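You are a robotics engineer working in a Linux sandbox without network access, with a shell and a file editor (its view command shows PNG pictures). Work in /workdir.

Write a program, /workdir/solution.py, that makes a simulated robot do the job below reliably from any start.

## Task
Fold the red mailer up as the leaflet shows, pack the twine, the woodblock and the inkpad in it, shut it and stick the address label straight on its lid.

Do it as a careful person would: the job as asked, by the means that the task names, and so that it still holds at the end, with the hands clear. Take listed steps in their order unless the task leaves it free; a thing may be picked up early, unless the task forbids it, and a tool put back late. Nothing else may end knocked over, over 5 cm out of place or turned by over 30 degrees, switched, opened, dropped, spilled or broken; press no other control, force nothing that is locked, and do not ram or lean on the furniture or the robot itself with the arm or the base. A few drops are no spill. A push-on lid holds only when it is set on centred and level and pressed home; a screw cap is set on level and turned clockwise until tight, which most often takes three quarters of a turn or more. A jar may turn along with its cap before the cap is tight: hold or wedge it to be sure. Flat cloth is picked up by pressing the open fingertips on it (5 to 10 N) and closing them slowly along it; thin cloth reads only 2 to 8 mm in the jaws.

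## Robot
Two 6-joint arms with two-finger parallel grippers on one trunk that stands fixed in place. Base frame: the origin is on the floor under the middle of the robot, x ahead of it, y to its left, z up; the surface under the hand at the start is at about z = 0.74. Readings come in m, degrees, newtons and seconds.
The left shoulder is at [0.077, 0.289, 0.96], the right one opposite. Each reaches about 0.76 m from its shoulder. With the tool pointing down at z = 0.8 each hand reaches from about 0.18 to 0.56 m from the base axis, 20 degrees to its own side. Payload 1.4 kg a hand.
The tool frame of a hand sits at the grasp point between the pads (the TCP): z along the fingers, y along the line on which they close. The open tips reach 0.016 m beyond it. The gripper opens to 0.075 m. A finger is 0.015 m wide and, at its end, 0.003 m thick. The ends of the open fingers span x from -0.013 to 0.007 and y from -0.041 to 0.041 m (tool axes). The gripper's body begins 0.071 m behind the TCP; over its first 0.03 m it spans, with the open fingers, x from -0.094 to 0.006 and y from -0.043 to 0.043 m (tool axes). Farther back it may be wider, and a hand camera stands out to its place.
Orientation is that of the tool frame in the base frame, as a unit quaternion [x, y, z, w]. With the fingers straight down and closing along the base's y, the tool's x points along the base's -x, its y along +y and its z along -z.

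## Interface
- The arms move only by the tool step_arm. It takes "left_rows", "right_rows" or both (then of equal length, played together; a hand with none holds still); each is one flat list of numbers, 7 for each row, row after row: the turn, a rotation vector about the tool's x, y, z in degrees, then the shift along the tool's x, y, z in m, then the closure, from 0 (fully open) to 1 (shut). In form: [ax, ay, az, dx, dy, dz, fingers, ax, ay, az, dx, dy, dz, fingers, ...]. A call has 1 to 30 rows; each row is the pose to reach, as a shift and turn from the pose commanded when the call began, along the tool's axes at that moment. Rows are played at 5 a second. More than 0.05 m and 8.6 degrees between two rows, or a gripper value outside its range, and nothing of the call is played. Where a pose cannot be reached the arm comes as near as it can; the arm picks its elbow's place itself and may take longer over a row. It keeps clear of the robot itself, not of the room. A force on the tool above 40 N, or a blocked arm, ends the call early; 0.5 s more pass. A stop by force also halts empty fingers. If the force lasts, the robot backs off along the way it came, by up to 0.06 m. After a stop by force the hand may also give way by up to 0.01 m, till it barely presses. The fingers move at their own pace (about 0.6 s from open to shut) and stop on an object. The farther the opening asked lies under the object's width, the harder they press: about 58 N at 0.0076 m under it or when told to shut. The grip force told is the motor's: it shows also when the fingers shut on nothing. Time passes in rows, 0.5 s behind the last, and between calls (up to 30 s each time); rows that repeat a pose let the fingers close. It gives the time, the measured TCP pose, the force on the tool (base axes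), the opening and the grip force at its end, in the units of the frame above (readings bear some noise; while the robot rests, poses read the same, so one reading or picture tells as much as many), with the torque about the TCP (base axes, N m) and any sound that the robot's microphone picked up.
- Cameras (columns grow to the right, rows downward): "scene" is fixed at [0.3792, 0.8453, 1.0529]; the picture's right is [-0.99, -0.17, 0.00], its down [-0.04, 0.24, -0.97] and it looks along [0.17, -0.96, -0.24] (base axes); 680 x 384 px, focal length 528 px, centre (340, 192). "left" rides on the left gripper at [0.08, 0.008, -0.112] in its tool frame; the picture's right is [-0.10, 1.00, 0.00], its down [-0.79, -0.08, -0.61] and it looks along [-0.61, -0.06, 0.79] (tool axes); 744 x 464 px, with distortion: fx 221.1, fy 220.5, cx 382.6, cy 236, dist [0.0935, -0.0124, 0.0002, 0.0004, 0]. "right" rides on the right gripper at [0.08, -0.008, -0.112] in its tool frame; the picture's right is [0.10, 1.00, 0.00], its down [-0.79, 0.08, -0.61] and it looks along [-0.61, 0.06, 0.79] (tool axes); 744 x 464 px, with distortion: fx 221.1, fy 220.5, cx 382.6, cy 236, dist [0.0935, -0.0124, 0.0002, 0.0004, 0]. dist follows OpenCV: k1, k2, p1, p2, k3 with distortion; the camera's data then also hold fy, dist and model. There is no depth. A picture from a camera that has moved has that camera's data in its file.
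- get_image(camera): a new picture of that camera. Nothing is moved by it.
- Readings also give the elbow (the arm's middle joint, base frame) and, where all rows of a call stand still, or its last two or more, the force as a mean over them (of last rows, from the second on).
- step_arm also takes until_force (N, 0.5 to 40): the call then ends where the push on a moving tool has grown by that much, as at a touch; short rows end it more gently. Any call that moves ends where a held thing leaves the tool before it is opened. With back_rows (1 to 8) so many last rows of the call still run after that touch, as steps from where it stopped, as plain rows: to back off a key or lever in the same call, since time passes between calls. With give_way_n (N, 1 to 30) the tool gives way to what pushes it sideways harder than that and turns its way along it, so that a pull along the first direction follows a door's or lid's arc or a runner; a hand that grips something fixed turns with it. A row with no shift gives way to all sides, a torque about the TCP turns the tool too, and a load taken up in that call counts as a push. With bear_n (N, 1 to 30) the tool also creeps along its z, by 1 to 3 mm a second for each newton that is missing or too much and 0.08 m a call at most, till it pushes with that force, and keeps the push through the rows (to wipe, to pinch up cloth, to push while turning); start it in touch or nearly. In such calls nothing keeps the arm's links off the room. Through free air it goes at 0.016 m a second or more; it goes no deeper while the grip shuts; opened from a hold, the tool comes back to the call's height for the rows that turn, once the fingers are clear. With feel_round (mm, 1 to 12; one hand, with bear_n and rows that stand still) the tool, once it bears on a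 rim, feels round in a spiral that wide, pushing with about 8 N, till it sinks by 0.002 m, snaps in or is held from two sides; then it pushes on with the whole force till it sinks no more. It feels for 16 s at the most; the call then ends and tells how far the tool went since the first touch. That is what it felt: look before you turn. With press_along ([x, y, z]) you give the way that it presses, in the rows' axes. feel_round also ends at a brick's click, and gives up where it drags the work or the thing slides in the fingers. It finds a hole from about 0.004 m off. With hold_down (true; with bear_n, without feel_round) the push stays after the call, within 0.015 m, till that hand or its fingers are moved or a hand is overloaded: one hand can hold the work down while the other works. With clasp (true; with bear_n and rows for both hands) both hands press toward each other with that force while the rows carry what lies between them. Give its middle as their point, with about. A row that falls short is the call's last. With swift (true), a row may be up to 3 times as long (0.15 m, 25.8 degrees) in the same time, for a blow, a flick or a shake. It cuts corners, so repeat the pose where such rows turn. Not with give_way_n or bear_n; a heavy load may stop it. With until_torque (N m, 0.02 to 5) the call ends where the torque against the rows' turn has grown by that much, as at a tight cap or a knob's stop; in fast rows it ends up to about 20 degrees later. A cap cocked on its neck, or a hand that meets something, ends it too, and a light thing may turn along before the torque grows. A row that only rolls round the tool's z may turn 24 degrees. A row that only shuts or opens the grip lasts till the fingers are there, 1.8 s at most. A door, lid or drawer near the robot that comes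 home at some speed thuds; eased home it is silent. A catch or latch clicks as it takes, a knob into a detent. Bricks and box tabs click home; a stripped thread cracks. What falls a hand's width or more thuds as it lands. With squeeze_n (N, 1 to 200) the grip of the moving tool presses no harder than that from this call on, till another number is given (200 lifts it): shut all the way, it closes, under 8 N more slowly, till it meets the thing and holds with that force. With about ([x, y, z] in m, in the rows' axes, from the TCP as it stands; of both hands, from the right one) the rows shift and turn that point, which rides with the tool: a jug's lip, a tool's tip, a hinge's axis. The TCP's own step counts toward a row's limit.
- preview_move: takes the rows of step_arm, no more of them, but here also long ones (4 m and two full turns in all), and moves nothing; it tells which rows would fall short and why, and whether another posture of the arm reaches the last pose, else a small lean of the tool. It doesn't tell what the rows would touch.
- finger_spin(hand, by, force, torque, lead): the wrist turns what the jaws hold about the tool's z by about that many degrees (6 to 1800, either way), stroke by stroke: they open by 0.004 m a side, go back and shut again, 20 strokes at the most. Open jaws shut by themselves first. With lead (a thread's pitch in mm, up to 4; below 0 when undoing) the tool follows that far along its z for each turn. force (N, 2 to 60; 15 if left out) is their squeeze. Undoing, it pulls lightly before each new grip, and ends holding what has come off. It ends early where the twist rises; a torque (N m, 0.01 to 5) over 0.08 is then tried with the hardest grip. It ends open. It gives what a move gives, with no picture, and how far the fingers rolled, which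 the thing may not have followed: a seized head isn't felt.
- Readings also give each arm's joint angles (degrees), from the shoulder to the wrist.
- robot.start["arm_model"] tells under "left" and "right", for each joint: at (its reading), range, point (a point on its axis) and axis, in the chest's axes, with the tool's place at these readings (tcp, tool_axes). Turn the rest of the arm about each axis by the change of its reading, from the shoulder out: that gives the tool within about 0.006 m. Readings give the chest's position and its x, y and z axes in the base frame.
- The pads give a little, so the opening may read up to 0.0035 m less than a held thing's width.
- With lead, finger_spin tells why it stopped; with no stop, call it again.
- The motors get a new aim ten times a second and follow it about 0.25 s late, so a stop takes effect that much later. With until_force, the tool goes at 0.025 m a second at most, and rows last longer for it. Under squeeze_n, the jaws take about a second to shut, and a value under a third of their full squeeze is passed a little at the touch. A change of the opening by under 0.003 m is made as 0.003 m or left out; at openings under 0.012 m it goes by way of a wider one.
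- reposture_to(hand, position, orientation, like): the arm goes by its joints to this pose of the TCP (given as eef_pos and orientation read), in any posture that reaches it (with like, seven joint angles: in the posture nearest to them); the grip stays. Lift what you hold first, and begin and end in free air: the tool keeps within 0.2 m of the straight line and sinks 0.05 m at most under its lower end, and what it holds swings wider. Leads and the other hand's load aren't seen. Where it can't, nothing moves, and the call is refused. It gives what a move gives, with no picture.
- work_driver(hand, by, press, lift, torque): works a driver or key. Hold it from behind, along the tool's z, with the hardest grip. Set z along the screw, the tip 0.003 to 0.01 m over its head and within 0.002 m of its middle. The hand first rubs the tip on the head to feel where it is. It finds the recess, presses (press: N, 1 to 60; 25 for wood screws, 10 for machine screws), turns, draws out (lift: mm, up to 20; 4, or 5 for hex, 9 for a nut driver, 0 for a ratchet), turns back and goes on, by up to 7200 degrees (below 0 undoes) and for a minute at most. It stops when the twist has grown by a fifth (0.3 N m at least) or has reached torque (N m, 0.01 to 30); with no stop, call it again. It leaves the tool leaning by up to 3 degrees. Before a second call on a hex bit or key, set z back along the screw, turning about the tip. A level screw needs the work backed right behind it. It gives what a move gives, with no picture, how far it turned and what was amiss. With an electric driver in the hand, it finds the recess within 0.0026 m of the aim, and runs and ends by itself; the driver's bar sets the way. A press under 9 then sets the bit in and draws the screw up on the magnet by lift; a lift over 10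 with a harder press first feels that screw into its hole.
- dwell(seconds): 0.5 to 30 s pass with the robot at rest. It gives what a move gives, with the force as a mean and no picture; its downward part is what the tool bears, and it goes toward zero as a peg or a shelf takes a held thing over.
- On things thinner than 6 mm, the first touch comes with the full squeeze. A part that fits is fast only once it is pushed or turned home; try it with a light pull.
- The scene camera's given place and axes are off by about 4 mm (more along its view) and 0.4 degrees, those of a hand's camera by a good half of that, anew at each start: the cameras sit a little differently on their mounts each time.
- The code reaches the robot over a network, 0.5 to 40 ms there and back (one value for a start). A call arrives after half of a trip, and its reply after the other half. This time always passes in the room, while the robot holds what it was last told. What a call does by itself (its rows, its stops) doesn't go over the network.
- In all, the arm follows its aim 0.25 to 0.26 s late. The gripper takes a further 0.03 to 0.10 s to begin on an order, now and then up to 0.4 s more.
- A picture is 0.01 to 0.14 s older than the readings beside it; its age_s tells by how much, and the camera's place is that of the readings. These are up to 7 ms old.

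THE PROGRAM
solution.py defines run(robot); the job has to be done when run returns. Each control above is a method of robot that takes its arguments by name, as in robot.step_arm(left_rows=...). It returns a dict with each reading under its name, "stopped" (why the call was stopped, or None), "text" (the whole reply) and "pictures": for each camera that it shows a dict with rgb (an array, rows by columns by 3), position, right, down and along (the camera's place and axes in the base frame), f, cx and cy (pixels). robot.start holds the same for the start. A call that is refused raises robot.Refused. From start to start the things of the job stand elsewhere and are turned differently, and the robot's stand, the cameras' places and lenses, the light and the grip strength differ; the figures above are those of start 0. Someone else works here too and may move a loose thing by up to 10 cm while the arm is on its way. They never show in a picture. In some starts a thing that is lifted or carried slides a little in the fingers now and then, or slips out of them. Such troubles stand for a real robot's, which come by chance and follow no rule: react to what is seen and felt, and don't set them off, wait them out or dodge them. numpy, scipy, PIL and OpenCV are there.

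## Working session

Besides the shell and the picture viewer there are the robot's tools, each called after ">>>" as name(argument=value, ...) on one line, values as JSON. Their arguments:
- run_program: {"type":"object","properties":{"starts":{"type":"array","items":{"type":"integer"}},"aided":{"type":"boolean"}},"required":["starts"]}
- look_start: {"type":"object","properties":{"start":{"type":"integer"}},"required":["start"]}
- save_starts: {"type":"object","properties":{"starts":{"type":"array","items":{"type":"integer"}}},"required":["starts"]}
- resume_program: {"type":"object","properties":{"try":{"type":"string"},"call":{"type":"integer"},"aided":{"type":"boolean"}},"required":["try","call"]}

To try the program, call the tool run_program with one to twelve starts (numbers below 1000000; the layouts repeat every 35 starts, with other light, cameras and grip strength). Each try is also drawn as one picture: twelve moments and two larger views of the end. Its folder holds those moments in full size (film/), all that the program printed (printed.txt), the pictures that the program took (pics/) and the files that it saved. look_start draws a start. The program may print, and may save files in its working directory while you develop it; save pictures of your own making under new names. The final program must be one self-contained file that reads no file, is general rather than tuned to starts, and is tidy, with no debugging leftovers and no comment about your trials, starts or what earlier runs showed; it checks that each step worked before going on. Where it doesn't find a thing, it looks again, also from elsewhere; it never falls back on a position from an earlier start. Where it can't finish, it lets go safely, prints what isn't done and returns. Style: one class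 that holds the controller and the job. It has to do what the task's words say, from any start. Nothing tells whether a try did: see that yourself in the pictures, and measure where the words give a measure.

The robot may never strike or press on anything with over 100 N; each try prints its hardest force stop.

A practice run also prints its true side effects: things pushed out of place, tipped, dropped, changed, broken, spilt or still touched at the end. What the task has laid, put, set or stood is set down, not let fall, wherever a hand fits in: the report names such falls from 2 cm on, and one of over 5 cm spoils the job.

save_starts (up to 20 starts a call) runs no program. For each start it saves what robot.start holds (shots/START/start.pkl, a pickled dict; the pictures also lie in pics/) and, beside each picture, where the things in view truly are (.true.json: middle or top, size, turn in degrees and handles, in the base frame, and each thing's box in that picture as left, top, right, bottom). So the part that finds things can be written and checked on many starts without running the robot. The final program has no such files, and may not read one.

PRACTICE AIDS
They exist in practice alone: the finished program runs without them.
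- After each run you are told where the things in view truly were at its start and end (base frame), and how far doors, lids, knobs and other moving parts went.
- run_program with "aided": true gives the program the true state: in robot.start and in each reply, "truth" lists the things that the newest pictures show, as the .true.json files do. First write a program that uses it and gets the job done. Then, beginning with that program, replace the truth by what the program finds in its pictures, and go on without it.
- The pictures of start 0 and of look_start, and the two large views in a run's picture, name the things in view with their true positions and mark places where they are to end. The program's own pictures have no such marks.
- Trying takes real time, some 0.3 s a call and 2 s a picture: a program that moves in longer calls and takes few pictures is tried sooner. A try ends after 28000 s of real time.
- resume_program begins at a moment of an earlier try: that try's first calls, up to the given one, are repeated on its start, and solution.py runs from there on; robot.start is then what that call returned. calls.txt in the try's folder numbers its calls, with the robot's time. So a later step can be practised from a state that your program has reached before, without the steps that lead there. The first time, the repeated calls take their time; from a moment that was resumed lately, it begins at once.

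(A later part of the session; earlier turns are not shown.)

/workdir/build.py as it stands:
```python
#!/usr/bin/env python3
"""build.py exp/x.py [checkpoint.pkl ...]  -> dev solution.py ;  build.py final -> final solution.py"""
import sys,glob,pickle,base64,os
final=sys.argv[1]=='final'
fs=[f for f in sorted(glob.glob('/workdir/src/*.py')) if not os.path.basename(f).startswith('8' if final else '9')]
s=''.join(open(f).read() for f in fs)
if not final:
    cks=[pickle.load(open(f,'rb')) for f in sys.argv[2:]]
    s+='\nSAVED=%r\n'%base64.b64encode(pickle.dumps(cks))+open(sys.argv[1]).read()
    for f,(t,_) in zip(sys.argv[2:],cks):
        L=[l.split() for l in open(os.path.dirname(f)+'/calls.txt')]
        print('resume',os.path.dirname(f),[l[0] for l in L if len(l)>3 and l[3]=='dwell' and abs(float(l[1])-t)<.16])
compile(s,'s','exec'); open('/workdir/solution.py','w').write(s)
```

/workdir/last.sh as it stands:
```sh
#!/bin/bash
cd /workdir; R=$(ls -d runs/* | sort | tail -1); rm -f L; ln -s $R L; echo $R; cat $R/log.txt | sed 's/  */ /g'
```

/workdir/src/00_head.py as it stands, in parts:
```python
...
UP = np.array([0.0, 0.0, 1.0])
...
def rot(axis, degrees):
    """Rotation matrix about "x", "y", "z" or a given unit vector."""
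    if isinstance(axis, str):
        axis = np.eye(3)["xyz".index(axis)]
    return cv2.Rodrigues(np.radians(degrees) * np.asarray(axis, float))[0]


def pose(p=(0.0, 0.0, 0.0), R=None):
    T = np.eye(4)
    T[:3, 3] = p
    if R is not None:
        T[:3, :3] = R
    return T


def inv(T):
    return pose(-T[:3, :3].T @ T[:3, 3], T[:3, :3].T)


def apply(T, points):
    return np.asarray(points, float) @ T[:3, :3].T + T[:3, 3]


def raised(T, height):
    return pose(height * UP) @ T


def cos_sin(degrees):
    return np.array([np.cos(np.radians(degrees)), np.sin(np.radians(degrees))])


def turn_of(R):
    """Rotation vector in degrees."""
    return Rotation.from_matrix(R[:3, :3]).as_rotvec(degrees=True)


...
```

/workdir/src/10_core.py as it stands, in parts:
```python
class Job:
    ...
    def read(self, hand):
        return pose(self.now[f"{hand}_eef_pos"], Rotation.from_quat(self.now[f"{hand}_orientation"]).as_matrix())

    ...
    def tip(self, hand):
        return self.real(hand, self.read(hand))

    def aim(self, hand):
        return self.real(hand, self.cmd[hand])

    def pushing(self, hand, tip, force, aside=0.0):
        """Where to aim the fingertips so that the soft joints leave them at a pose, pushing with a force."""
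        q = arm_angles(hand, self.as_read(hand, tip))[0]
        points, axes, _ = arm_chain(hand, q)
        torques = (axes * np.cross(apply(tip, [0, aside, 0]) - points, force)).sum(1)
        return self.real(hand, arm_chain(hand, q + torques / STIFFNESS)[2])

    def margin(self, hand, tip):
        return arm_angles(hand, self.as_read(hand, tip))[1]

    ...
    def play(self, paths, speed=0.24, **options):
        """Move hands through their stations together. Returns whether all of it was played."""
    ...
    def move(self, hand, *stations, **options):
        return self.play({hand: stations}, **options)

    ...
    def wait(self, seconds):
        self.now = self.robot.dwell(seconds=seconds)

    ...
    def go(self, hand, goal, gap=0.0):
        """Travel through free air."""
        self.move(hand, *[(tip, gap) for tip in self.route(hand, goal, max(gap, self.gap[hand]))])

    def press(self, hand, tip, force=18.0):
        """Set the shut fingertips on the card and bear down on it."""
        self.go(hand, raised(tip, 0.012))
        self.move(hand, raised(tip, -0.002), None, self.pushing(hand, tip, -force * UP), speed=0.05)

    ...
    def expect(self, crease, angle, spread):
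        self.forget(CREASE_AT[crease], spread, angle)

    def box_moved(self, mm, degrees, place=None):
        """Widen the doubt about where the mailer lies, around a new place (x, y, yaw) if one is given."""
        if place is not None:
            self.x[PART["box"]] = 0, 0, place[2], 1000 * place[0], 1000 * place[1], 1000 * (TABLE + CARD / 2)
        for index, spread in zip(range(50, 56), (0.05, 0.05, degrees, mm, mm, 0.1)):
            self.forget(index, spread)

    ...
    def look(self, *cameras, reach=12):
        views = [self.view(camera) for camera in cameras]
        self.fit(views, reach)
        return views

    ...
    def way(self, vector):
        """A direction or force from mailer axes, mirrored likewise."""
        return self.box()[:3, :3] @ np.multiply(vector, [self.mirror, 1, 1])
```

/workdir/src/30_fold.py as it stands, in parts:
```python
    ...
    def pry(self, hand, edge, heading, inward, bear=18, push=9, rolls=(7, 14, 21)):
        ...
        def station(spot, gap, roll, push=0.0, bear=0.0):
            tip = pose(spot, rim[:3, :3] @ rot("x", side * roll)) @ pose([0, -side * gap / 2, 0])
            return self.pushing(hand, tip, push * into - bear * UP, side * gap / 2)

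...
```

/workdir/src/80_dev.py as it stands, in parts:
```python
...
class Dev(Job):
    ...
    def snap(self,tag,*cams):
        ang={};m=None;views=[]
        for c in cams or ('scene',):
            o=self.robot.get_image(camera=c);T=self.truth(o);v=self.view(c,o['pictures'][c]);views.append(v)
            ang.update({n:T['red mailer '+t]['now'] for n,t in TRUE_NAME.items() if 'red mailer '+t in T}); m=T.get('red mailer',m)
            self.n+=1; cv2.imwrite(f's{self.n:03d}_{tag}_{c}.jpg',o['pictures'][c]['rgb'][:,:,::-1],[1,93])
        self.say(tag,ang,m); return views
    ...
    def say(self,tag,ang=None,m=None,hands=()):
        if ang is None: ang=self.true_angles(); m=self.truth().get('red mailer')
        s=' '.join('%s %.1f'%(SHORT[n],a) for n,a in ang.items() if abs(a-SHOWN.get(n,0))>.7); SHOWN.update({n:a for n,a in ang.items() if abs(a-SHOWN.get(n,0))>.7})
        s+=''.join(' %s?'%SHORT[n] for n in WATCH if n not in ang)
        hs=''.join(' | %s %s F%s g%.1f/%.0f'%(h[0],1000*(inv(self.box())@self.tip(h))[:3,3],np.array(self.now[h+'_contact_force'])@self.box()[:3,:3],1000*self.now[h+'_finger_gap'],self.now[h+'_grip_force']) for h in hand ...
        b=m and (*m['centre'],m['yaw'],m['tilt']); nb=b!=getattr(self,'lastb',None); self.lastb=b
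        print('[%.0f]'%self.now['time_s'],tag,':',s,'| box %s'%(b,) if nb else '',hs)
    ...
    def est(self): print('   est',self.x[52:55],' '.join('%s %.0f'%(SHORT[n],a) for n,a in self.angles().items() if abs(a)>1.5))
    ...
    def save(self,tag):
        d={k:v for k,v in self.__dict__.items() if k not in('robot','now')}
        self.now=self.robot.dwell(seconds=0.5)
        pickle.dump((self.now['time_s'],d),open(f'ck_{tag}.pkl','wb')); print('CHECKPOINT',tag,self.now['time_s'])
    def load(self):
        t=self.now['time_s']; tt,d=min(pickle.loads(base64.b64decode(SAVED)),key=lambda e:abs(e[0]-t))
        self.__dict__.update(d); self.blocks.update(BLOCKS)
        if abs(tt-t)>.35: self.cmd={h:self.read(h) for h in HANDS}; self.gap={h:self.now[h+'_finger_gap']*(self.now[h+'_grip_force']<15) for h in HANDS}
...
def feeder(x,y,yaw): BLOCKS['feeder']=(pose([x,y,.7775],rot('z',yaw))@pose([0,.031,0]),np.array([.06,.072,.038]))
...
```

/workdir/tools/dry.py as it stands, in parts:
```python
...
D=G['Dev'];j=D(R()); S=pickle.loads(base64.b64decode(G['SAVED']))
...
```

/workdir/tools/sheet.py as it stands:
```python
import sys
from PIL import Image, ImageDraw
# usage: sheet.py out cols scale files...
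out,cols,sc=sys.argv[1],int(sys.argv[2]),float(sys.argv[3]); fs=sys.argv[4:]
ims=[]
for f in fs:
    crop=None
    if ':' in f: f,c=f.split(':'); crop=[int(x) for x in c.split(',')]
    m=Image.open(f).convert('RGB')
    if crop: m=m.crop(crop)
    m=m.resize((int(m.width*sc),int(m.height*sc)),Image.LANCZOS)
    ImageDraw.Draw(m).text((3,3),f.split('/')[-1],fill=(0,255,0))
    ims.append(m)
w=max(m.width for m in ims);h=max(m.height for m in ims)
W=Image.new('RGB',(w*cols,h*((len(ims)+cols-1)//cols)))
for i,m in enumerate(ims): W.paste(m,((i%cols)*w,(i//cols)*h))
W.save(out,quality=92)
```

>>> resume_program(try="043_start18", call=264, aided=true)

```text
start 18: the program ran to its end; ended at 392 s after 21 calls; force stops 0; side effects: kit box lid is still touched; kit box left dust is still touched; picture: runs/044_start18/film.png
truly, at the start (base frame, m): red mailer middle [0.412, -0.105, 0.741], turned -5.0 degrees; twine middle [0.256, 0.166, 0.749], turned -22.0 degrees; red mailer inside top [0.412, -0.101, 0.743], turned -5.0 degrees; woodblock middle [0.309, 0.249, 0.749], turned 77.0 degrees; inkpad middle [0.532, 0.226, 0.749], turned -88.0 degrees; address label middle [0.517, -0.427, 0.815], turned -65.0 degrees; red mailer left lid wing middle [0.328, 0.073, 0.741], turned to 0.0 degrees (shut 90.0, open 0.0); red mailer left front ear middle [0.296, -0.18, 0.741], turned to -0.0 degrees (shut 90.0, open 0.0); red mailer front wall middle [0.405, -0.19, 0.741], turned to 0.0 degrees (shut 90.0, open 0.0); red mailer lid middle [0.425, 0.064, 0.741], turned to -0.0 degrees (shut 90.0, open 0.0); red mailer left back ear middle [0.309, -0.012, 0.741], turned to 0.0 degrees (shut 90.0, open 0.0); red mailer left outer wall middle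 [0.295, -0.095, 0.741], turned to -0.0 degrees (shut 90.0, open 0.0); red mailer tuck flap middle [0.432, 0.144, 0.741], turned to -0.0 degrees (shut 90.0, open 0.0); red mailer left wall top middle [0.262, -0.093, 0.741], turned to 0.0 degrees (shut 90.0, open 0.0); red mailer left inner wall middle [0.231, -0.09, 0.741], turned to 0.0 degrees (shut 90.0, open 0.0); red mailer back wall middle [0.419, -0.019, 0.741], turned to -0.0 degrees (shut 90.0, open 0.0)
truly, at the end (base frame, m): red mailer middle [0.363, 0.054, 0.741], turned -100.0 degrees; twine middle [0.256, 0.166, 0.749], turned -22.0 degrees; woodblock middle [0.309, 0.249, 0.749], turned 77.0 degrees; inkpad middle [0.532, 0.226, 0.749], turned -88.0 degrees; address label middle [0.517, -0.427, 0.815], turned -65.0 degrees; red mailer left lid wing middle [0.374, 0.11, 0.812], turned to 155.8 degrees (shut 90.0, open 0.0); red mailer left wall top middle [0.378, 0.138, 0.8], turned to 85.6 degrees (shut 90.0, open 0.0); red mailer right wall top middle [0.348, -0.03, 0.8], turned to 80.1 degrees (shut 90.0, open 0.0); red mailer right lid wing middle [0.345, -0.022, 0.8], turned to 88.3 degrees (shut 90.0, open 0.0); red mailer left inner wall middle [0.377, 0.134, 0.772], turned to 93.7 degrees (shut 90.0, open 0.0); red mailer left outer wall middle [0.378, 0.141, 0.771], turned to 89.5 degrees (shut 90.0, open 0.0); red mailer left front ear middle [0.347, 0.143, 0.769], turned to 89.5 degrees (shut 90.0, open 0.0); red mailer lid middle [0.368, 0.053, 0.82], turned to 67.5 degrees (shut 90.0, open 0.0); red mailer right inner wall middle [0.349, -0.026, 0.772], turned to 99.1 degrees (shut 90.0, open 0.0); red mailer right outer wall middle [0.347, -0.033, 0.771], turned to 89.6 degrees (shut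 90.0, open 0.0); red mailer tuck flap middle [0.294, 0.066, 0.849], turned to 1.8 degrees (shut 90.0, open 0.0)
truly, parts that move: red mailer left lid wing turns from 90 (shut) to 0 (open) degrees: 0 at the start, 0 to 172 on the way, 155.8 at the end; red mailer left front ear turns from 90 (shut) to 0 (open) degrees: -0 at the start, -0 to 89.5 on the way, 89.5 at the end; red mailer front wall turns from 90 (shut) to 0 (open) degrees: 0 at the start, 0 to 89.5 on the way, 89.5 at the end; red mailer lid turns from 90 (shut) to 0 (open) degrees: -0 at the start, -0 to 79.1 on the way, 67.5 at the end; red mailer left back ear turns from 90 (shut) to 0 (open) degrees: 0 at the start, 0 to 89.5 on the way, 89.5 at the end; red mailer left outer wall turns from 90 (shut) to 0 (open) degrees: -0 at the start, -0 to 89.7 on the way, 89.5 at the end; red mailer tuck flap turns from 90 (shut) to 0 (open) degrees: -0 at the start, -2.2 to 13.2 on the way, 1.8 at the end; red mailer left wall top turns from 90 (shut) to 0 (open) degrees: 0 at the start, 0 to 85.6 on the way, 85.6 at the end
```

```bash
cd /workdir && ./last.sh; python3 tools/sheet.py view/a.jpg 3 0.8 L/s*.jpg
```

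```text
runs/044_start18
[367] t0 : front 89.5 back 91.3 lid 52.9 tuck 5.7 Lfe 89.5 Lbe 89.5 Louter 89.6 Ltop 83.1 Linner 96.2 Lwing 172.0 Rwing 87.9 | box (0.391, -0.003, 0.743, -101.0, 1) | l [-57.1 -7.8 92.5] F[0.5 0. 0.2] g4.3/57 | r [ 17.3 -67.6 140.3] F[-0.5 2.8 3.2] g0.0/44
[368] t35 : lid 54.9 tuck 13.2 | box (0.39, -0.003, 0.741, -102.0, 0) | l [-56.2 -9.5 90.6] F[-0.3 -0.9 0.9] g4.3/58 | r [ 11.3 -65.2 128.2] F[-1.6 3. 8.1] g0.0/44
[369] t70 : lid 57.4 tuck 1.8 Rtop 80.1 | box (0.391, -0.003, 0.742, -102.0, 0) | l [-55.9 -10.5 88.1] F[-0.9 -1.1 0.8] g4.7/57 | r [ 6.8 -50.9 116.2] F[ 4.1 -1.3 14.1] g0.0/44
[370] t95 : lid 62.1 | box (0.401, -0.001, 0.742, -100.0, 0) | l [-59. -5.2 84.4] F[-0.7 0.7 -0.1] g5.1/57 | r [ 5.7 -42.7 108.6] F[ 1.9 -6. 18. ] g0.0/44
[371] t114 : lid 64.6 | box (0.407, 0.0, 0.742, -99.0, 1) | l [-60.8 -0.8 83.2] F[-0.8 6.1 -4.9] g5.1/57 | r [ 5.4 -35.8 105.8] F[ 6.6 -9.6 21.6] g0.0/43
[372] a62 : lid 73.1 | box (0.408, 0.001, 0.742, -99.0, 0) | l [-62.1 -4.3 73.1] F[-1.9 5.8 -0.3] g5.1/57 | r [ 4.8 -41.4 89.8] F[ 5. -8.9 21. ] g0.0/44
[372] a68 : lid 78.4 | box (0.409, 0.002, 0.741, -98.0, 0) | l [-62.5 -5.9 67.1] F[-2.1 4.3 -0.9] g5.1/57 | r [ 4.2 -43.9 79.6] F[ 6. -9.6 22.7] g0.0/44
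[374] a73 : Ltop 85.6 Linner 93.7 | l [-62.7 -6.2 65.3] F[-3.3 4.2 -0.2] g4.3/57 | r [ 5.8 -44.8 72.2] F[ 10.7 -13.6 34.4] g0.0/44
[374] in : 
[375] off : lid 73.5 | box (0.38, -0.006, 0.746, -104.0, 3) 
[376] top : | box (0.379, -0.005, 0.745, -104.0, 2) 
[378] out : Lwing 157.3 Router 89.6 Rinner 99.1 | box (0.364, 0.053, 0.742, -98.0, 0) 
[380] pressed : Lwing 172.0 | box (0.366, 0.056, 0.742, -99.0, 1) | r [ 25.2 -43.1 63.2] F[ 7.1 -1.2 29.9] g0.0/43
[386] free : lid 67.9 Lwing 155.8 | box (0.363, 0.054, 0.742, -100.0, 0) 
[391] shut : | box (0.363, 0.054, 0.741, -100.0, 0) 
CHECKPOINT shut 392.4
real 36
```

View /workdir/view/a.jpg

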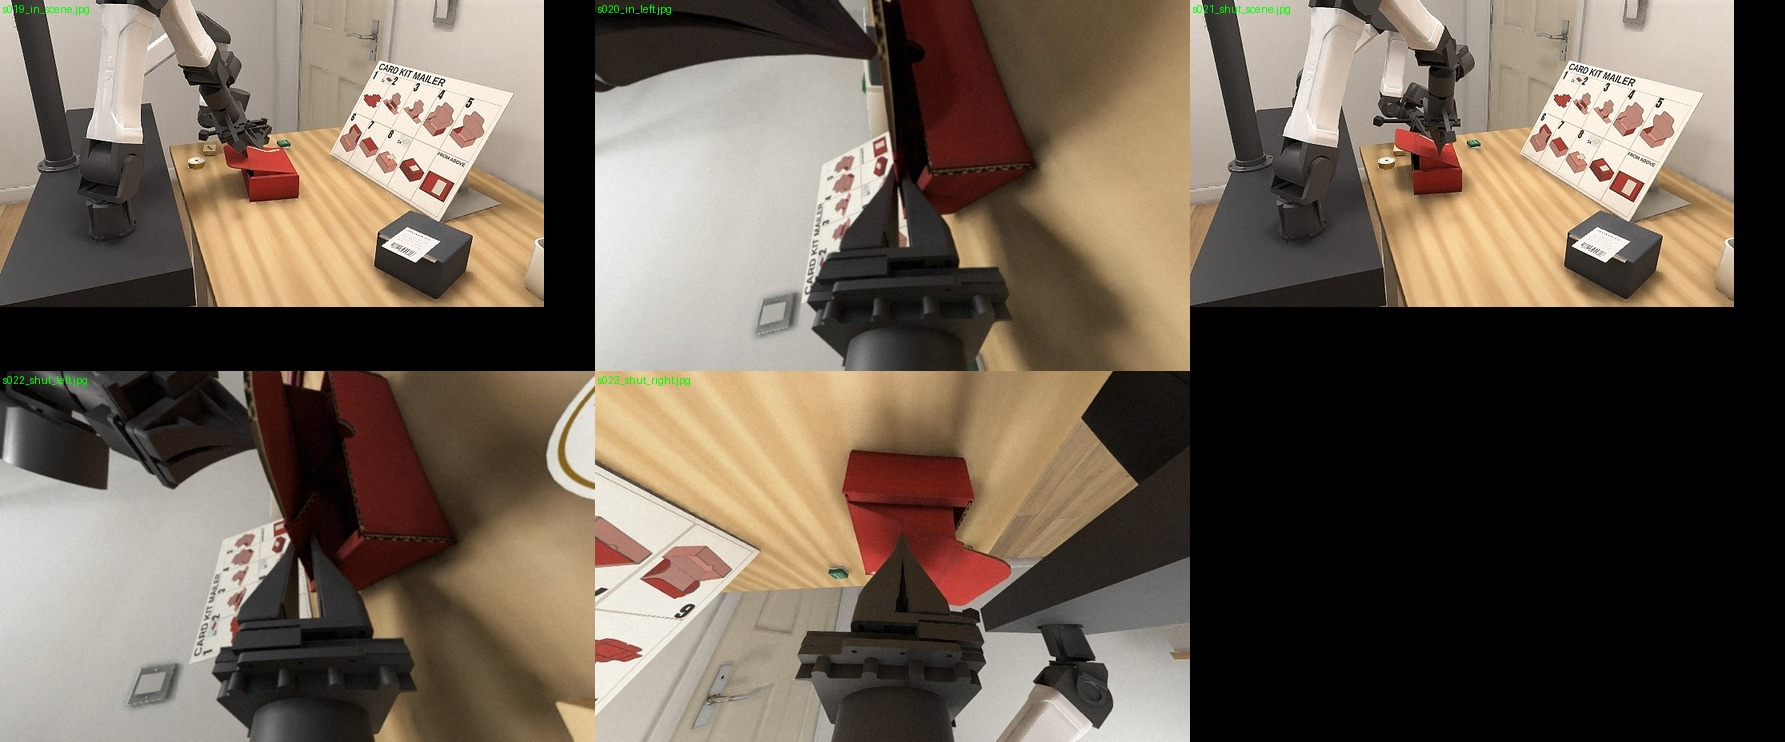

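```bash
cd /workdir && python3 - <<'EOF'
s=open('src/10_core.py').read()
s=s.replace('''    def margin(self, hand, tip):''','''    def ahead(self, hand, tip):
        """Where to aim the fingertips so that they get to a pose if they trail their aim as they do now."""
        lag = self.aim(hand)[:3, 3] - self.tip(hand)[:3, 3]
        return pose(lag * min(1.0, 0.022 / (np.linalg.norm(lag) + 1e-9))) @ tip

    def margin(self, hand, tip):''')
open('src/10_core.py','w').write(s)
EOF
cat > exp/e22.py <<'EOF'
TAIL=1
feeder(.517,-.427,-65)
def experiment(j):
    at=j.at; L,R='left','right'
    j.mirror=-1; rel=at([57,-1,63.5],0,-60,0,np.eye(4)); j.mirror=1
    held=lambda: j.tip(L)@inv(rel)
    print(1000*(inv(j.lid(91.3,52.1))@held())[:3,3],turn_of(inv(j.lid(91.3,52.1))@held()))
    def tuck(t,r,lid,off=4):
        c,s=cos_sin(t); return pose(at([0,-r*s+off*c,110+r*c+off*s],frame=lid)[:3,3],at([0,0,0],180,25,-20)[:3,:3])
    for t,r in ((0,39),(25,39),(50,39),(75,37),(98,34),(112,32)):
        j.move(R,j.ahead(R,tuck(t,r,held())),speed=.06); j.say('t%d'%t,hands=[L,R]); print('    ',1000*apply(inv(held()),j.tip(R)[:3,3]),1000*apply(inv(held()),tuck(t,r,held())[:3,3]))
    for a in (9,6,5):
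        lid=held(); D=lid@pose(R=rot('x',a))@inv(lid)
        j.play({L:[D@j.aim(L)],R:[j.ahead(R,tuck(112,32,D@lid))]},speed=.04); j.say('a%d'%a,hands=[L,R])
    j.snap('in','scene',L)
    j.move(R,pose(j.way([0,-.025,.015]))@j.tip(R),pose(j.way([0,-.025,.05]))@j.tip(R)); j.say('off')
    j.expect('lid',72,3); j.expect('tuck',100,4); j.box_moved(6,3)
    P=at([86,-10,60],180,25,0); j.go(R,raised(P,.06)); j.look(L,R); j.est(); P=at([86,-10,60],180,25,0)
    j.save('in')
    j.press(R,P,15); j.say('pin',hands=[R])
    j.move(L,(j.tip(L),.012),None,j.tip(L)@pose([0,0,-.06]),speed=.06); j.say('out')
    top=lambda a,off=0,u=92: pose(at([20,2+off,u],frame=j.lid(90,a))[:3,3],at([0,0,0],180,25,0)[:3,:3])
    j.move(R,raised(P,.06),top(72,20)); j.say('top')
    j.move(R,top(72),top(80),top(90),j.pushing(R,top(91),-4*UP),speed=.05); j.say('pressed',hands=[R]); j.wait(4)
    j.move(R,top(90,40),speed=.05); j.say('free'); j.wait(5); j.snap('shut','scene',L,R)
    j.expect('lid',90,3); j.expect('tuck',90,1); j.expect('left wing',95,1)
    j.save('shut')
EOF
python3 build.py exp/e22.py runs/043_start18/ck_low.pkl; python3 tools/dry.py | cut -c1-200 | grep -v tuck
```

```text
resume runs/043_start18 ['264']
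[-0.5 -1.4 -2. ] [ 0.7 -0.6 -1.9]
     [  0.   4. 149.] [  0.   4. 149.]
     [  0.  -12.9 147. ] [  0.  -12.9 147. ]
     [  0.  -27.3 138.1] [  0.  -27.3 138.1]
     [  0.  -34.7 123.4] [ -0.  -34.7 123.4]
     [  0.  -34.2 109.2] [ -0.  -34.2 109.2]
     [  0.  -31.2 101.7] [  0.  -31.2 101.7]
   CLOSE[380] l {'left outer': -1, 'left top': -1} ['experiment:808']
dry ok 386.39999999999986
```

>>> resume_program(try="043_start18", call=264, aided=true)

```text
start 18: the program ran to its end; ended at 400 s after 28 calls; force stops 0; side effects: kit box right dust is still touched; picture: runs/045_start18/film.png
truly, at the start (base frame, m): red mailer middle [0.412, -0.105, 0.741], turned -5.0 degrees; twine middle [0.256, 0.166, 0.749], turned -22.0 degrees; red mailer inside top [0.412, -0.101, 0.743], turned -5.0 degrees; woodblock middle [0.309, 0.249, 0.749], turned 77.0 degrees; inkpad middle [0.532, 0.226, 0.749], turned -88.0 degrees; address label middle [0.517, -0.427, 0.815], turned -65.0 degrees; red mailer left lid wing middle [0.328, 0.073, 0.741], turned to 0.0 degrees (shut 90.0, open 0.0); red mailer left front ear middle [0.296, -0.18, 0.741], turned to -0.0 degrees (shut 90.0, open 0.0); red mailer front wall middle [0.405, -0.19, 0.741], turned to 0.0 degrees (shut 90.0, open 0.0); red mailer lid middle [0.425, 0.064, 0.741], turned to -0.0 degrees (shut 90.0, open 0.0); red mailer left back ear middle [0.309, -0.012, 0.741], turned to 0.0 degrees (shut 90.0, open 0.0); red mailer left outer wall middle [0.295, -0.095, 0.741], turned to -0.0 degrees (shut 90.0, open 0.0); red mailer tuck flap middle [0.432, 0.144, 0.741], turned to -0.0 degrees (shut 90.0, open 0.0); red mailer left wall top middle [0.262, -0.093, 0.741], turned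 to 0.0 degrees (shut 90.0, open 0.0); red mailer left inner wall middle [0.231, -0.09, 0.741], turned to 0.0 degrees (shut 90.0, open 0.0); red mailer back wall middle [0.419, -0.019, 0.741], turned to -0.0 degrees (shut 90.0, open 0.0)
truly, at the end (base frame, m): red mailer middle [0.411, 0.052, 0.741], turned -117.0 degrees; twine middle [0.256, 0.166, 0.749], turned -22.0 degrees; woodblock middle [0.309, 0.249, 0.749], turned 77.0 degrees; inkpad middle [0.532, 0.226, 0.749], turned -88.0 degrees; address label middle [0.517, -0.427, 0.815], turned -65.0 degrees; red mailer right lid wing middle [0.375, -0.017, 0.815], turned to 87.9 degrees (shut 90.0, open 0.0); red mailer right wall top middle [0.373, -0.024, 0.8], turned to 80.2 degrees (shut 90.0, open 0.0); red mailer left lid wing middle [0.443, 0.117, 0.815], turned to 103.3 degrees (shut 90.0, open 0.0); red mailer left front ear middle [0.422, 0.142, 0.769], turned to 89.5 degrees (shut 90.0, open 0.0); red mailer left wall top middle [0.45, 0.128, 0.8], turned to 83.1 degrees (shut 90.0, open 0.0); red mailer right inner wall middle [0.374, -0.02, 0.772], turned to 99.0 degrees (shut 90.0, open 0.0); red mailer front wall middle [0.361, 0.078, 0.77], turned to 90.5 degrees (shut 90.0, open 0.0); red mailer right outer wall middle [0.371, -0.027, 0.771], turned to 89.6 degrees (shut 90.0, open 0.0); red mailer left inner wall middle [0.448, 0.125, 0.772], turned to 96.2 degrees (shut 90.0, open 0.0); red mailer tuck flap middle [0.363, 0.077, 0.877], turned to 2.8 degrees (shut 90.0, open 0.0); red mailer left outer wall middle [0.451, 0.131, 0.771], turned to 89.6 degrees (shut 90.0, open 0.0)
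truly, parts that move: red mailer left lid wing turns from 90 (shut) to 0 (open) degrees: 0 at the start, 0 to 172 on the way, 103.3 at the end; red mailer left front ear turns from 90 (shut) to 0 (open) degrees: -0 at the start, -0 to 89.7 on the way, 89.5 at the end; red mailer front wall turns from 90 (shut) to 0 (open) degrees: 0 at the start, 0 to 90.9 on the way, 90.5 at the end; red mailer lid turns from 90 (shut) to 0 (open) degrees: -0 at the start, -0 to 72.8 on the way, 53.6 at the end; red mailer left back ear turns from 90 (shut) to 0 (open) degrees: 0 at the start, 0 to 0 on the way, 0 at the end; red mailer left outer wall turns from 90 (shut) to 0 (open) degrees: -0 at the start, -0 to 90 on the way, 89.6 at the end; red mailer tuck flap turns from 90 (shut) to 0 (open) degrees: -0 at the start, -12.7 to 92.5 on the way, 2.8 at the end; red mailer left wall top turns from 90 (shut) to 0 (open) degrees: 0 at the start, 0 to 83.1 on the way, 83.1 at the end
```

```bash
cd /workdir && ./last.sh; python3 tools/sheet.py view/a.jpg 3 0.8 L/s*.jpg
```

```text
runs/045_start18
[-2. -2.4 0.2] [ 0.8 -0.7 -2. ]
[367] t0 : front 89.5 back 91.3 lid 52.5 tuck 0.9 Lfe 89.5 Louter 89.6 Ltop 83.1 Linner 96.2 Lwing 172.0 Rwing 87.9 | box (0.401, -0.003, 0.743, -103.0, 1) | l [-59.7 2.9 92.8] F[-0.4 0.5 2.6] g4.3/57 | r [ -3.8 -60.7 147.4] F[3.1 0.1 2. ] g0.0/44
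 [ -0.3 8.6 146.2] [ -0. 4. 149.]
[368] t25 : lid 54.1 tuck 12.4 | box (0.4, -0.002, 0.742, -103.0, 0) | l [-59.5 1.4 91.1] F[-0.3 -1.1 1.2] g4.3/57 | r [ -7.9 -69. 136.6] F[-1.4 1.8 5.3] g0.0/44
 [ -4.2 -0.3 146.6] [ 0. -12.9 147. ]
[369] t50 : lid 56.1 tuck 43.8 | box (0.399, -0.002, 0.741, -104.0, 0) | l [-59.9 0.7 89.4] F[-0.9 -2.6 0.2] g4.3/57 | r [ -7.7 -74.3 113.7] F[0.9 1.9 7.1] g0.0/44
 [ -2.6 -18.8 138.8] [ 0. -27.3 138.1]
[370] t75 : tuck 73.7 | box (0.401, -0.002, 0.742, -103.0, 0) | l [-60. 1.3 88.9] F[-0.2 -1.4 -0.7] g4.3/57 | r [ -6.7 -76.5 88.9] F[0.1 0.3 4.4] g0.0/44
 [ -0.5 -40.1 128. ] [ 0. -34.7 123.4]
[371] t98 : lid 55.2 tuck 86.5 Rfe 89.5 | box (0.403, -0.003, 0.743, -102.0, 1) | l [-60. 3.6 90.3] F[0.3 0.7 1.8] g4.3/57 | r [ -2.3 -67.9 75.2] F[ 1.6 -4.9 2.1] g0.0/44
 [ 3.6 -50.8 113.6] [ 0. -34.2 109.2]
[372] t112 : lid 53.1 tuck 92.5 | box (0.407, -0.006, 0.745, -100.0, 2) | l [-60.3 6.5 92.9] F[0.9 3.2 0.5] g4.3/57 | r [ 0.5 -57.1 78.3] F[ 1.6 -4.9 0.9] g0.0/44
 [ 5.1 -48.2 106.6] [ 0. -31.2 101.7]
[373] a9 : lid 59.5 tuck 91.1 | box (0.413, -0.007, 0.748, -98.0, 4) | l [-61.4 6.3 87.2] F[-0.5 3.6 5.8] g4.3/57 | r [ 1.6 -52.8 68.8] F[ 4.4 -5.7 -1.1] g0.0/44
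[374] a6 : lid 65.2 tuck 89.9 | box (0.415, -0.008, 0.749, -98.0, 5) | l [-62.1 5.5 81.7] F[-0. 4.2 7.7] g4.3/57 | r [ 2.4 -52. 61. ] F[ 3.7 -5.6 -3.7] g0.0/44
[375] a5 : front 90.9 lid 71.5 tuck 91.5 | box (0.415, -0.006, 0.748, -98.0, 4) | l [-62.5 3.7 74.9] F[-1. 2.8 5.5] g4.3/56 | r [ 0.1 -49.1 55.5] F[ 4. -5.9 0.6] g0.0/43
[375] in : Rtop 80.1 
[376] off : lid 72.8 tuck 50.2 | box (0.408, -0.005, 0.746, -100.0, 3) 
 est [-99.9 407.1 -1.4] front 88 back 89 lid 74 tuck 100 Lfe 90 Lbe 90 Louter 90 Ltop 90 Linner 90 Lwing 175 Rfe 90 Rbe 90 Router 90 Rtop 90 Rinner 90 Rwing 89
CHECKPOINT in 378.9
[382] pin : Router 89.7 Rinner 99.1 | box (0.405, -0.002, 0.741, -101.0, 0) | r [ 90.1 -19. 55.9] F[ 1.8 2. 20.8] g0.0/44
[384] out : lid 66.9 tuck 49.5 Lwing 103.4 | box (0.403, 0.001, 0.741, -99.0, 0) 
[385] top : lid 53.6 Lwing 137.2 | box (0.403, 0.053, 0.741, -107.0, 0) 
[387] pressed : tuck -12.7 Lwing 166.2 | box (0.413, 0.054, 0.743, -114.0, 1) | r [ 25.5 -40.5 64.9] F[10.5 -1.6 32. ] g0.0/44
[393] free : tuck 2.8 Lwing 103.8 | box (0.411, 0.052, 0.741, -117.0, 0) 
[399] shut : 
CHECKPOINT shut 399.8
real 44
```

View /workdir/view/a.jpg

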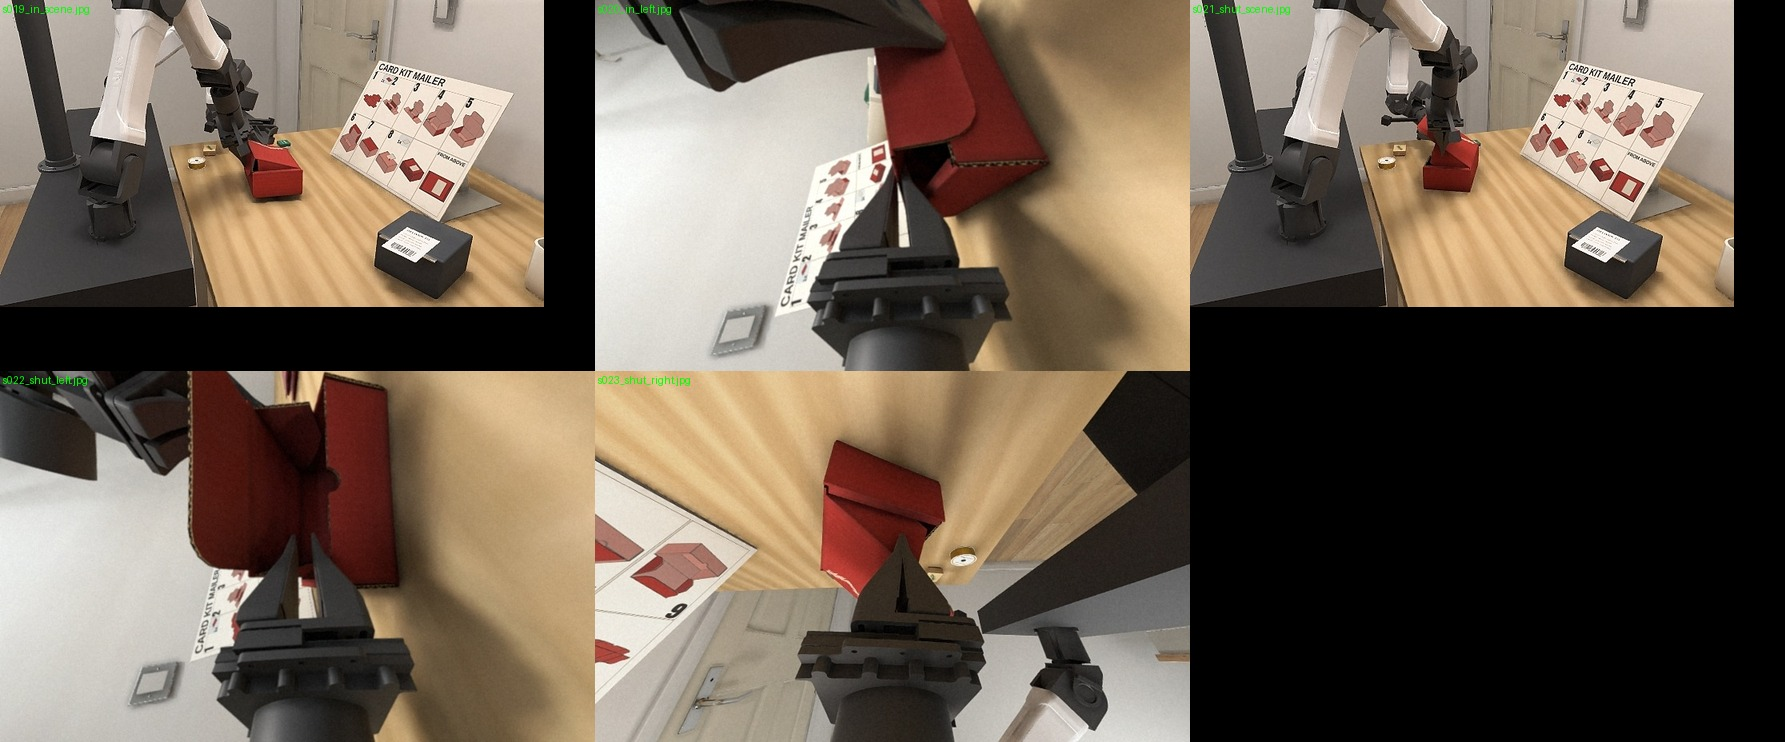

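```bash
cd /workdir && ls runs/*/rec.pkl | tr '\n' ' '; python3 - <<'EOF'
import pickle,numpy as np
np.set_printoptions(precision=2,suppress=True,linewidth=200)
R=pickle.load(open('runs/019_start18/rec.pkl','rb'))
for hand in ('left','right'):
  last=None
  n=0
  for h,moved,qc,qr,F,M in R:
    if h!=hand: continue
    if moved and last is not None and n<9: print(h[0],(qc-last).round(0),qc-qr,np.array(F)); n+=1
    last=qc
EOF
```

```text
runs/014_start25/rec.pkl runs/015_start25/rec.pkl runs/016_start25/rec.pkl runs/017_start25/rec.pkl runs/018_start25/rec.pkl runs/019_start18/rec.pkl runs/020_start18/rec.pkl runs/021_start18/rec.pkl runs/022_start18/rec.pkl runs/023_start18/rec.pkl runs/024_start18/rec.pkl runs/025_start18/rec.pkl runs/026_start18/rec.pkl runs/027_start18/rec.pkl runs/028_start18/rec.pkl runs/029_start18/rec.pkl runs/030_start18/rec.pkl runs/031_start18/rec.pkl runs/032_start18/rec.pkl runs/033_start18/rec.pkl runs/034_start18/rec.pkl runs/035_start18/rec.pkl runs/036_start18/rec.pkl runs/037_start18/rec.pkl runs/039_start18/rec.pkl runs/040_start18/rec.pkl runs/041_start18/rec.pkl runs/042_start18/rec.pkl runs/043_start18/rec.pkl runs/044_start18/rec.pkl runs/045_start18/rec.pkl l [  1.   8.   6. -27.  -8. -58.] [-0.1   0.04  0.12 -0.35 -0.38 -0.13] [-2.6  0.6  0.1]
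l [-18.  29. -40.  39.   0. -59.] [-0.11  0.44 -0.42  0.34  0.23 -0.23] [-3.8  1.5  0.2]
l [ -4. -50.  84. -74. -26.  21.] [-0.02 -0.27  0.17 -0.06 -0.09  0.08] [ 1.3 -0.9 -0.3]
l [ 16.  32. -37.  -4.  26.  54.] [-0.07  0.39 -0.5   0.26 -0.08  0.24] [-0.7 -0.4  1.7]
l [ 4.  4. -9. 16. -2. 46.] [-0.07  0.14  0.2  -0.31 -0.62  0.14] [-1.1  1.3  0.1]
l [ 15.  20. -36.  50.   8. -35.] [-0.17  0.15 -0.4   0.32  0.14 -0.21] [ 5.1 -4.8 -2.4]
l [ -5. -35.  67. -73. -10. -72.] [-0.15 -0.15  0.04 -0.17 -0.52 -0.33] [ 0.5 -0.2 -1.4]
l [ -7.  11. -36.  62.  24.  96.] [ 0.05  0.23 -0.13 -0.13 -0.3  -0.04] [-0.8  0.6  0.8]
l [-43. -41.  29.   6. -13. -73.] [ 0.    0.13 -0.04  0.   -0.28 -0.2 ] [ 0.2  0.7 -1.7]
r [ 43.  31. -21. -24.  -7.  24.] [ 0.25  0.03 -0.48  0.7  -0.07  0.14] [-2.7 -1.6  0.1]
r [-18.  27. -37.  38.  -0. -59.] [ 0.08 -0.33  0.5   0.04  0.16 -0.39] [-3.6 -1.3  0.1]
r [ -3. -49.  80. -73. -25.  21.] [ 0.11 -0.03 -0.07  0.02 -0.27  0.07] [ 3.5  0.8 -1.4]
r [ 16.  32. -36.  -4.  26.  53.] [-0.11  0.26 -0.23  0.11 -0.27 -0.02] [-2.7 -1.9  1. ]
r [ 4.  4. -9. 16. -2. 46.] [ 0.19  0.21 -0.2   0.14 -0.07  0.01] [ 0.6  0.  -1.4]
r [ 15.  20. -35.  49.   7. -35.] [-0.03  0.04  0.15 -0.09  0.06 -0.23] [ 1.6  2.  -1.3]
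r [ -5. -34.  65. -72.  -8. -71.] [ 0.04 -0.19  0.04  0.03 -0.09 -0.15] [-0.6  0.   0.3]
r [ -7.  10. -35.  63.  22.  95.] [ 0.05 -0.02  0.08 -0.04 -0.12  0.22] [-1.3 -1.6  0.3]
r [-17.  -6.  21. -22. -13.  -3.] [-0.11 -0.21  0.41 -0.26 -0.18 -0.47] [ 1.7  0.1 -0.7]
```

```bash
cd /workdir && python3 - <<'EOF'
s=open('src/10_core.py').read()
s=s.replace("def pushing(self, hand, tip, force, aside=0.0):","def pushing(self, hand, tip, force, point=None):").replace("np.cross(apply(tip, [0, aside, 0]) - points, force)","np.cross((tip[:3, 3] if point is None else point) - points, force)")
open('src/10_core.py','w').write(s)
s=open('src/30_fold.py').read()
s=s.replace("push * into - bear * UP, side * gap / 2)","push * into - bear * UP, spot)")
open('src/30_fold.py','w').write(s)
s=open('exp/e22.py').read()
a=s.index("    for t,r in"); b=s.index("    j.snap('in'")
s=s[:a]+'''    lid=held()
    def left(lid,t,f):
        c,s=cos_sin(t); return j.pushing(L,j.pushing(L,lid@rel,-4*UP),f*lid[:3,:3]@[0,c,s],tuck(t,35,lid)[:3,3])
    def right(lid,t,r,f):
        c,s=cos_sin(t); return j.pushing(R,tuck(t,r,lid),-f*lid[:3,:3]@[0,c,s])
    for part in (((0,39),(25,39),(50,38)),((75,36),(98,33),(114,32))):
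        j.play({L:[left(lid,t,4) for t,r in part],R:[right(held(),t,r,6) for t,r in part]},speed=.06); t,r=part[-1]
        j.say('t%d'%t,hands=[L,R]); print('    ',1000*apply(inv(held()),j.tip(R)[:3,3]),1000*apply(inv(held()),tuck(t,r,held())[:3,3]))
    for k in range(2):
        j.move(R,j.ahead(R,tuck(114,32,held()))); j.say('more',hands=[L,R]); print('    ',1000*apply(inv(held()),j.tip(R)[:3,3]))
    for a in (9,6,5):
        lid=held(); D=lid@pose(R=rot('x',a))@inv(lid)
        j.play({L:[D@j.aim(L)],R:[j.ahead(R,tuck(114,32,D@lid))]},speed=.04); j.say('a%d'%a,hands=[L,R])
'''+s[b:]
s=s.replace("j.move(R,raised(P,.06),top(72,20))","j.move(R,raised(P,.09),top(55,20))")
open('exp/e22.py','w').write(s)
EOF
python3 build.py exp/e22.py runs/043_start18/ck_low.pkl; python3 tools/dry.py | cut -c1-200 | grep -v tuck | tail -2
```

```text
resume runs/043_start18 ['264']
   CLOSE[379] l {'left outer': -4, 'left top': -4} ['experiment:816']
dry ok 386.5999999999999
```

>>> resume_program(try="043_start18", call=264, aided=true)

```text
start 18: the program ran to its end; ended at 400 s after 26 calls; force stops 0; side effects: none; picture: runs/046_start18/film.png
truly, at the start (base frame, m): red mailer middle [0.412, -0.105, 0.741], turned -5.0 degrees; twine middle [0.256, 0.166, 0.749], turned -22.0 degrees; red mailer inside top [0.412, -0.101, 0.743], turned -5.0 degrees; woodblock middle [0.309, 0.249, 0.749], turned 77.0 degrees; inkpad middle [0.532, 0.226, 0.749], turned -88.0 degrees; address label middle [0.517, -0.427, 0.815], turned -65.0 degrees; red mailer left lid wing middle [0.328, 0.073, 0.741], turned to 0.0 degrees (shut 90.0, open 0.0); red mailer left front ear middle [0.296, -0.18, 0.741], turned to -0.0 degrees (shut 90.0, open 0.0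); red mailer front wall middle [0.405, -0.19, 0.741], turned to 0.0 degrees (shut 90.0, open 0.0); red mailer lid middle [0.425, 0.064, 0.741], turned to -0.0 degrees (shut 90.0, open 0.0); red mailer left back ear middle [0.309, -0.012, 0.741], turned to 0.0 degrees (shut 90.0, open 0.0); red mailer left outer wall middle [0.295, -0.095, 0.741], turned to -0.0 degrees (shut 90.0, open 0.0); red mailer tuck flap middle [0.432, 0.144, 0.741], turned to -0.0 degrees (shut 90.0, open 0.0); red mailer left wall top middle [0.262, -0.093, 0.741], turned to 0.0 degrees (shut 90.0, open 0.0); red mailer left inner wall middle [0.231, -0.09, 0.741], turned to 0.0 degrees (shut 90.0, open 0.0); red mailer back wall middle [0.419, -0.019, 0.741], turned to -0.0 degrees (shut 90.0, open 0.0)
truly, at the end (base frame, m): red mailer middle [0.39, 0.004, 0.741], turned -101.0 degrees; twine middle [0.256, 0.166, 0.749], turned -22.0 degrees; woodblock middle [0.309, 0.249, 0.749], turned 77.0 degrees; inkpad middle [0.532, 0.226, 0.749], turned -88.0 degrees; address label middle [0.517, -0.427, 0.815], turned -65.0 degrees; red mailer left wall top middle [0.406, 0.088, 0.8], turned to 83.0 degrees (shut 90.0, open 0.0); red mailer left front ear middle [0.374, 0.094, 0.77], turned to 89.5 degrees (shut 90.0, open 0.0); red mailer left outer wall middle [0.406, 0.092, 0.771], turned to 89.6 degrees (shut 90.0, open 0.0); red mailer lid middle [0.391, 0.004, 0.797], turned to 91.2 degrees (shut 90.0, open 0.0); red mailer left inner wall middle [0.405, 0.085, 0.772], turned to 96.2 degrees (shut 90.0, open 0.0); red mailer right wall top middle [0.375, -0.079, 0.8], turned to 80.3 degrees (shut 90.0, open 0.0); red mailer front wall middle [0.334, 0.015, 0.77], turned to 89.2 degrees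 (shut 90.0, open 0.0); red mailer tuck flap middle [0.337, 0.014, 0.769], turned to 88.4 degrees (shut 90.0, open 0.0); red mailer right lid wing middle [0.376, -0.072, 0.776], turned to 88.9 degrees (shut 90.0, open 0.0); red mailer right front ear middle [0.343, -0.073, 0.77], turned to 89.5 degrees (shut 90.0, open 0.0); red mailer right inner wall middle [0.375, -0.076, 0.772], turned to 98.9 degrees (shut 90.0, open 0.0)
truly, parts that move: red mailer left lid wing turns from 90 (shut) to 0 (open) degrees: 0 at the start, 0 to 172 on the way, 103.3 at the end; red mailer left front ear turns from 90 (shut) to 0 (open) degrees: -0 at the start, -0 to 89.5 on the way, 89.5 at the end; red mailer front wall turns from 90 (shut) to 0 (open) degrees: 0 at the start, 0 to 89.5 on the way, 89.2 at the end; red mailer lid turns from 90 (shut) to 0 (open) degrees: -0 at the start, -0 to 91.2 on the way, 91.2 at the end; red mailer left back ear turns from 90 (shut) to 0 (open) degrees: 0 at the start, 0 to 0 on the way, 0 at the end; red mailer left outer wall turns from 90 (shut) to 0 (open) degrees: -0 at the start, -0 to 89.6 on the way, 89.6 at the end; red mailer tuck flap turns from 90 (shut) to 0 (open) degrees: -0 at the start, -2.2 to 111.2 on the way, 88.4 at the end; red mailer left wall top turns from 90 (shut) to 0 (open) degrees: 0 at the start, 0 to 83.1 on the way, 83 at the end
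```

```bash
cd /workdir && ./last.sh; python3 tools/sheet.py view/a.jpg 3 0.7 L/s*.jpg
```

```text
runs/046_start18
[-2. -2.4 0.2] [ 0.8 -0.7 -2. ]
[368] t50 : front 89.5 back 91.3 lid 55.5 tuck 54.9 Lfe 89.5 Louter 89.6 Ltop 83.1 Linner 96.2 Lwing 172.0 Rwing 88.0 | box (0.394, -0.001, 0.742, -105.0, 0) | l [-60.3 -3.1 89.9] F[ 0.6 -2.4 0.6] g4.7/57 | r [ 5.5 -76.4 109.7] F[ 1.6 -0.2 7.3] g0.0/44
 [ 12.1 -21.9 133.2] [ 0. -26.5 137.5]
[369] t114 : tuck 111.2 Rtop 80.1 | box (0.395, -0.001, 0.743, -104.0, 1) | l [-58.8 -2.9 89.7] F[0.2 0.5 4.3] g4.3/58 | r [ 2.7 -53.6 80.8] F[ 2.8 -2.2 2.1] g0.0/44
 [ 7.5 -33.1 98.5] [ 0. -30.9 100.6]
[370] more : tuck 109.7 | box (0.396, -0.002, 0.743, -104.0, 1) | l [-58.9 -2.9 90.4] F[-0.8 1.4 2.8] g4.3/57 | r [ -2.2 -53.9 82.8] F[ 4.8 -5.3 1.1] g0.0/44
 [ 2.6 -33.1 99.4]
[371] more : lid 54.8 | box (0.396, -0.002, 0.743, -103.0, 1) | l [-58.9 -2.5 90.7] F[-1.3 1.8 3.4] g4.3/57 | r [ -3.2 -53.8 84.2] F[ 4.6 -4.1 0.1] g0.0/43
 [ 1.4 -32.7 100.2]
[372] a9 : lid 62.7 tuck 105.8 Rfe 89.5 | box (0.397, -0.002, 0.744, -103.0, 2) | l [-59.6 -6.5 82.7] F[-1. 2.3 7.4] g4.3/56 | r [ -5.9 -57.8 71.9] F[ 1.6 -2.3 1.4] g0.0/44
[373] a6 : lid 68.6 tuck 106.7 | l [-60.1 -8.8 76.6] F[-1.1 3.3 5.4] g4.3/57 | r [ -5.7 -57.1 60.6] F[ 0.4 -2.8 1.9] g0.0/44
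[374] a5 : lid 73.4 tuck 104.0 | box (0.398, -0.001, 0.744, -103.0, 2) | l [-60.9 -9.8 71.6] F[0.9 2.9 6.2] g4.3/57 | r [ -5.9 -57.7 52.5] F[ 1. -3.2 4.4] g0.0/43
[374] in : 
[375] off : tuck 101.6 | box (0.397, -0.001, 0.744, -103.0, 1) 
 est [-102.5 396.3 2.6] front 88 back 90 lid 75 tuck 100 Lfe 90 Lbe 90 Louter 90 Ltop 90 Linner 90 Lwing 175 Rfe 90 Rbe 90 Router 89 Rtop 90 Rinner 90 Rwing 89
CHECKPOINT in 378.0
[381] pin : Router 90.4 Rinner 99.1 Rwing 88.9 | box (0.395, 0.0, 0.741, -103.0, 0) | r [ 90.9 -18.2 56.2] F[ 2.1 1.6 19.2] g0.0/45
[383] out : Lwing 103.4 Router 89.6 | box (0.392, 0.006, 0.741, -100.0, 0) 
[384] top : | box (0.391, 0.005, 0.741, -100.0, 0) 
[387] pressed : lid 91.2 tuck 88.4 | box (0.391, 0.005, 0.741, -101.0, 0) | r [ 24.2 -39.8 57. ] F[ 0.9 1.2 12.3] g0.0/44
[393] free : | box (0.39, 0.004, 0.741, -101.0, 0) 
[398] shut : 
CHECKPOINT shut 399.5
real 38
```

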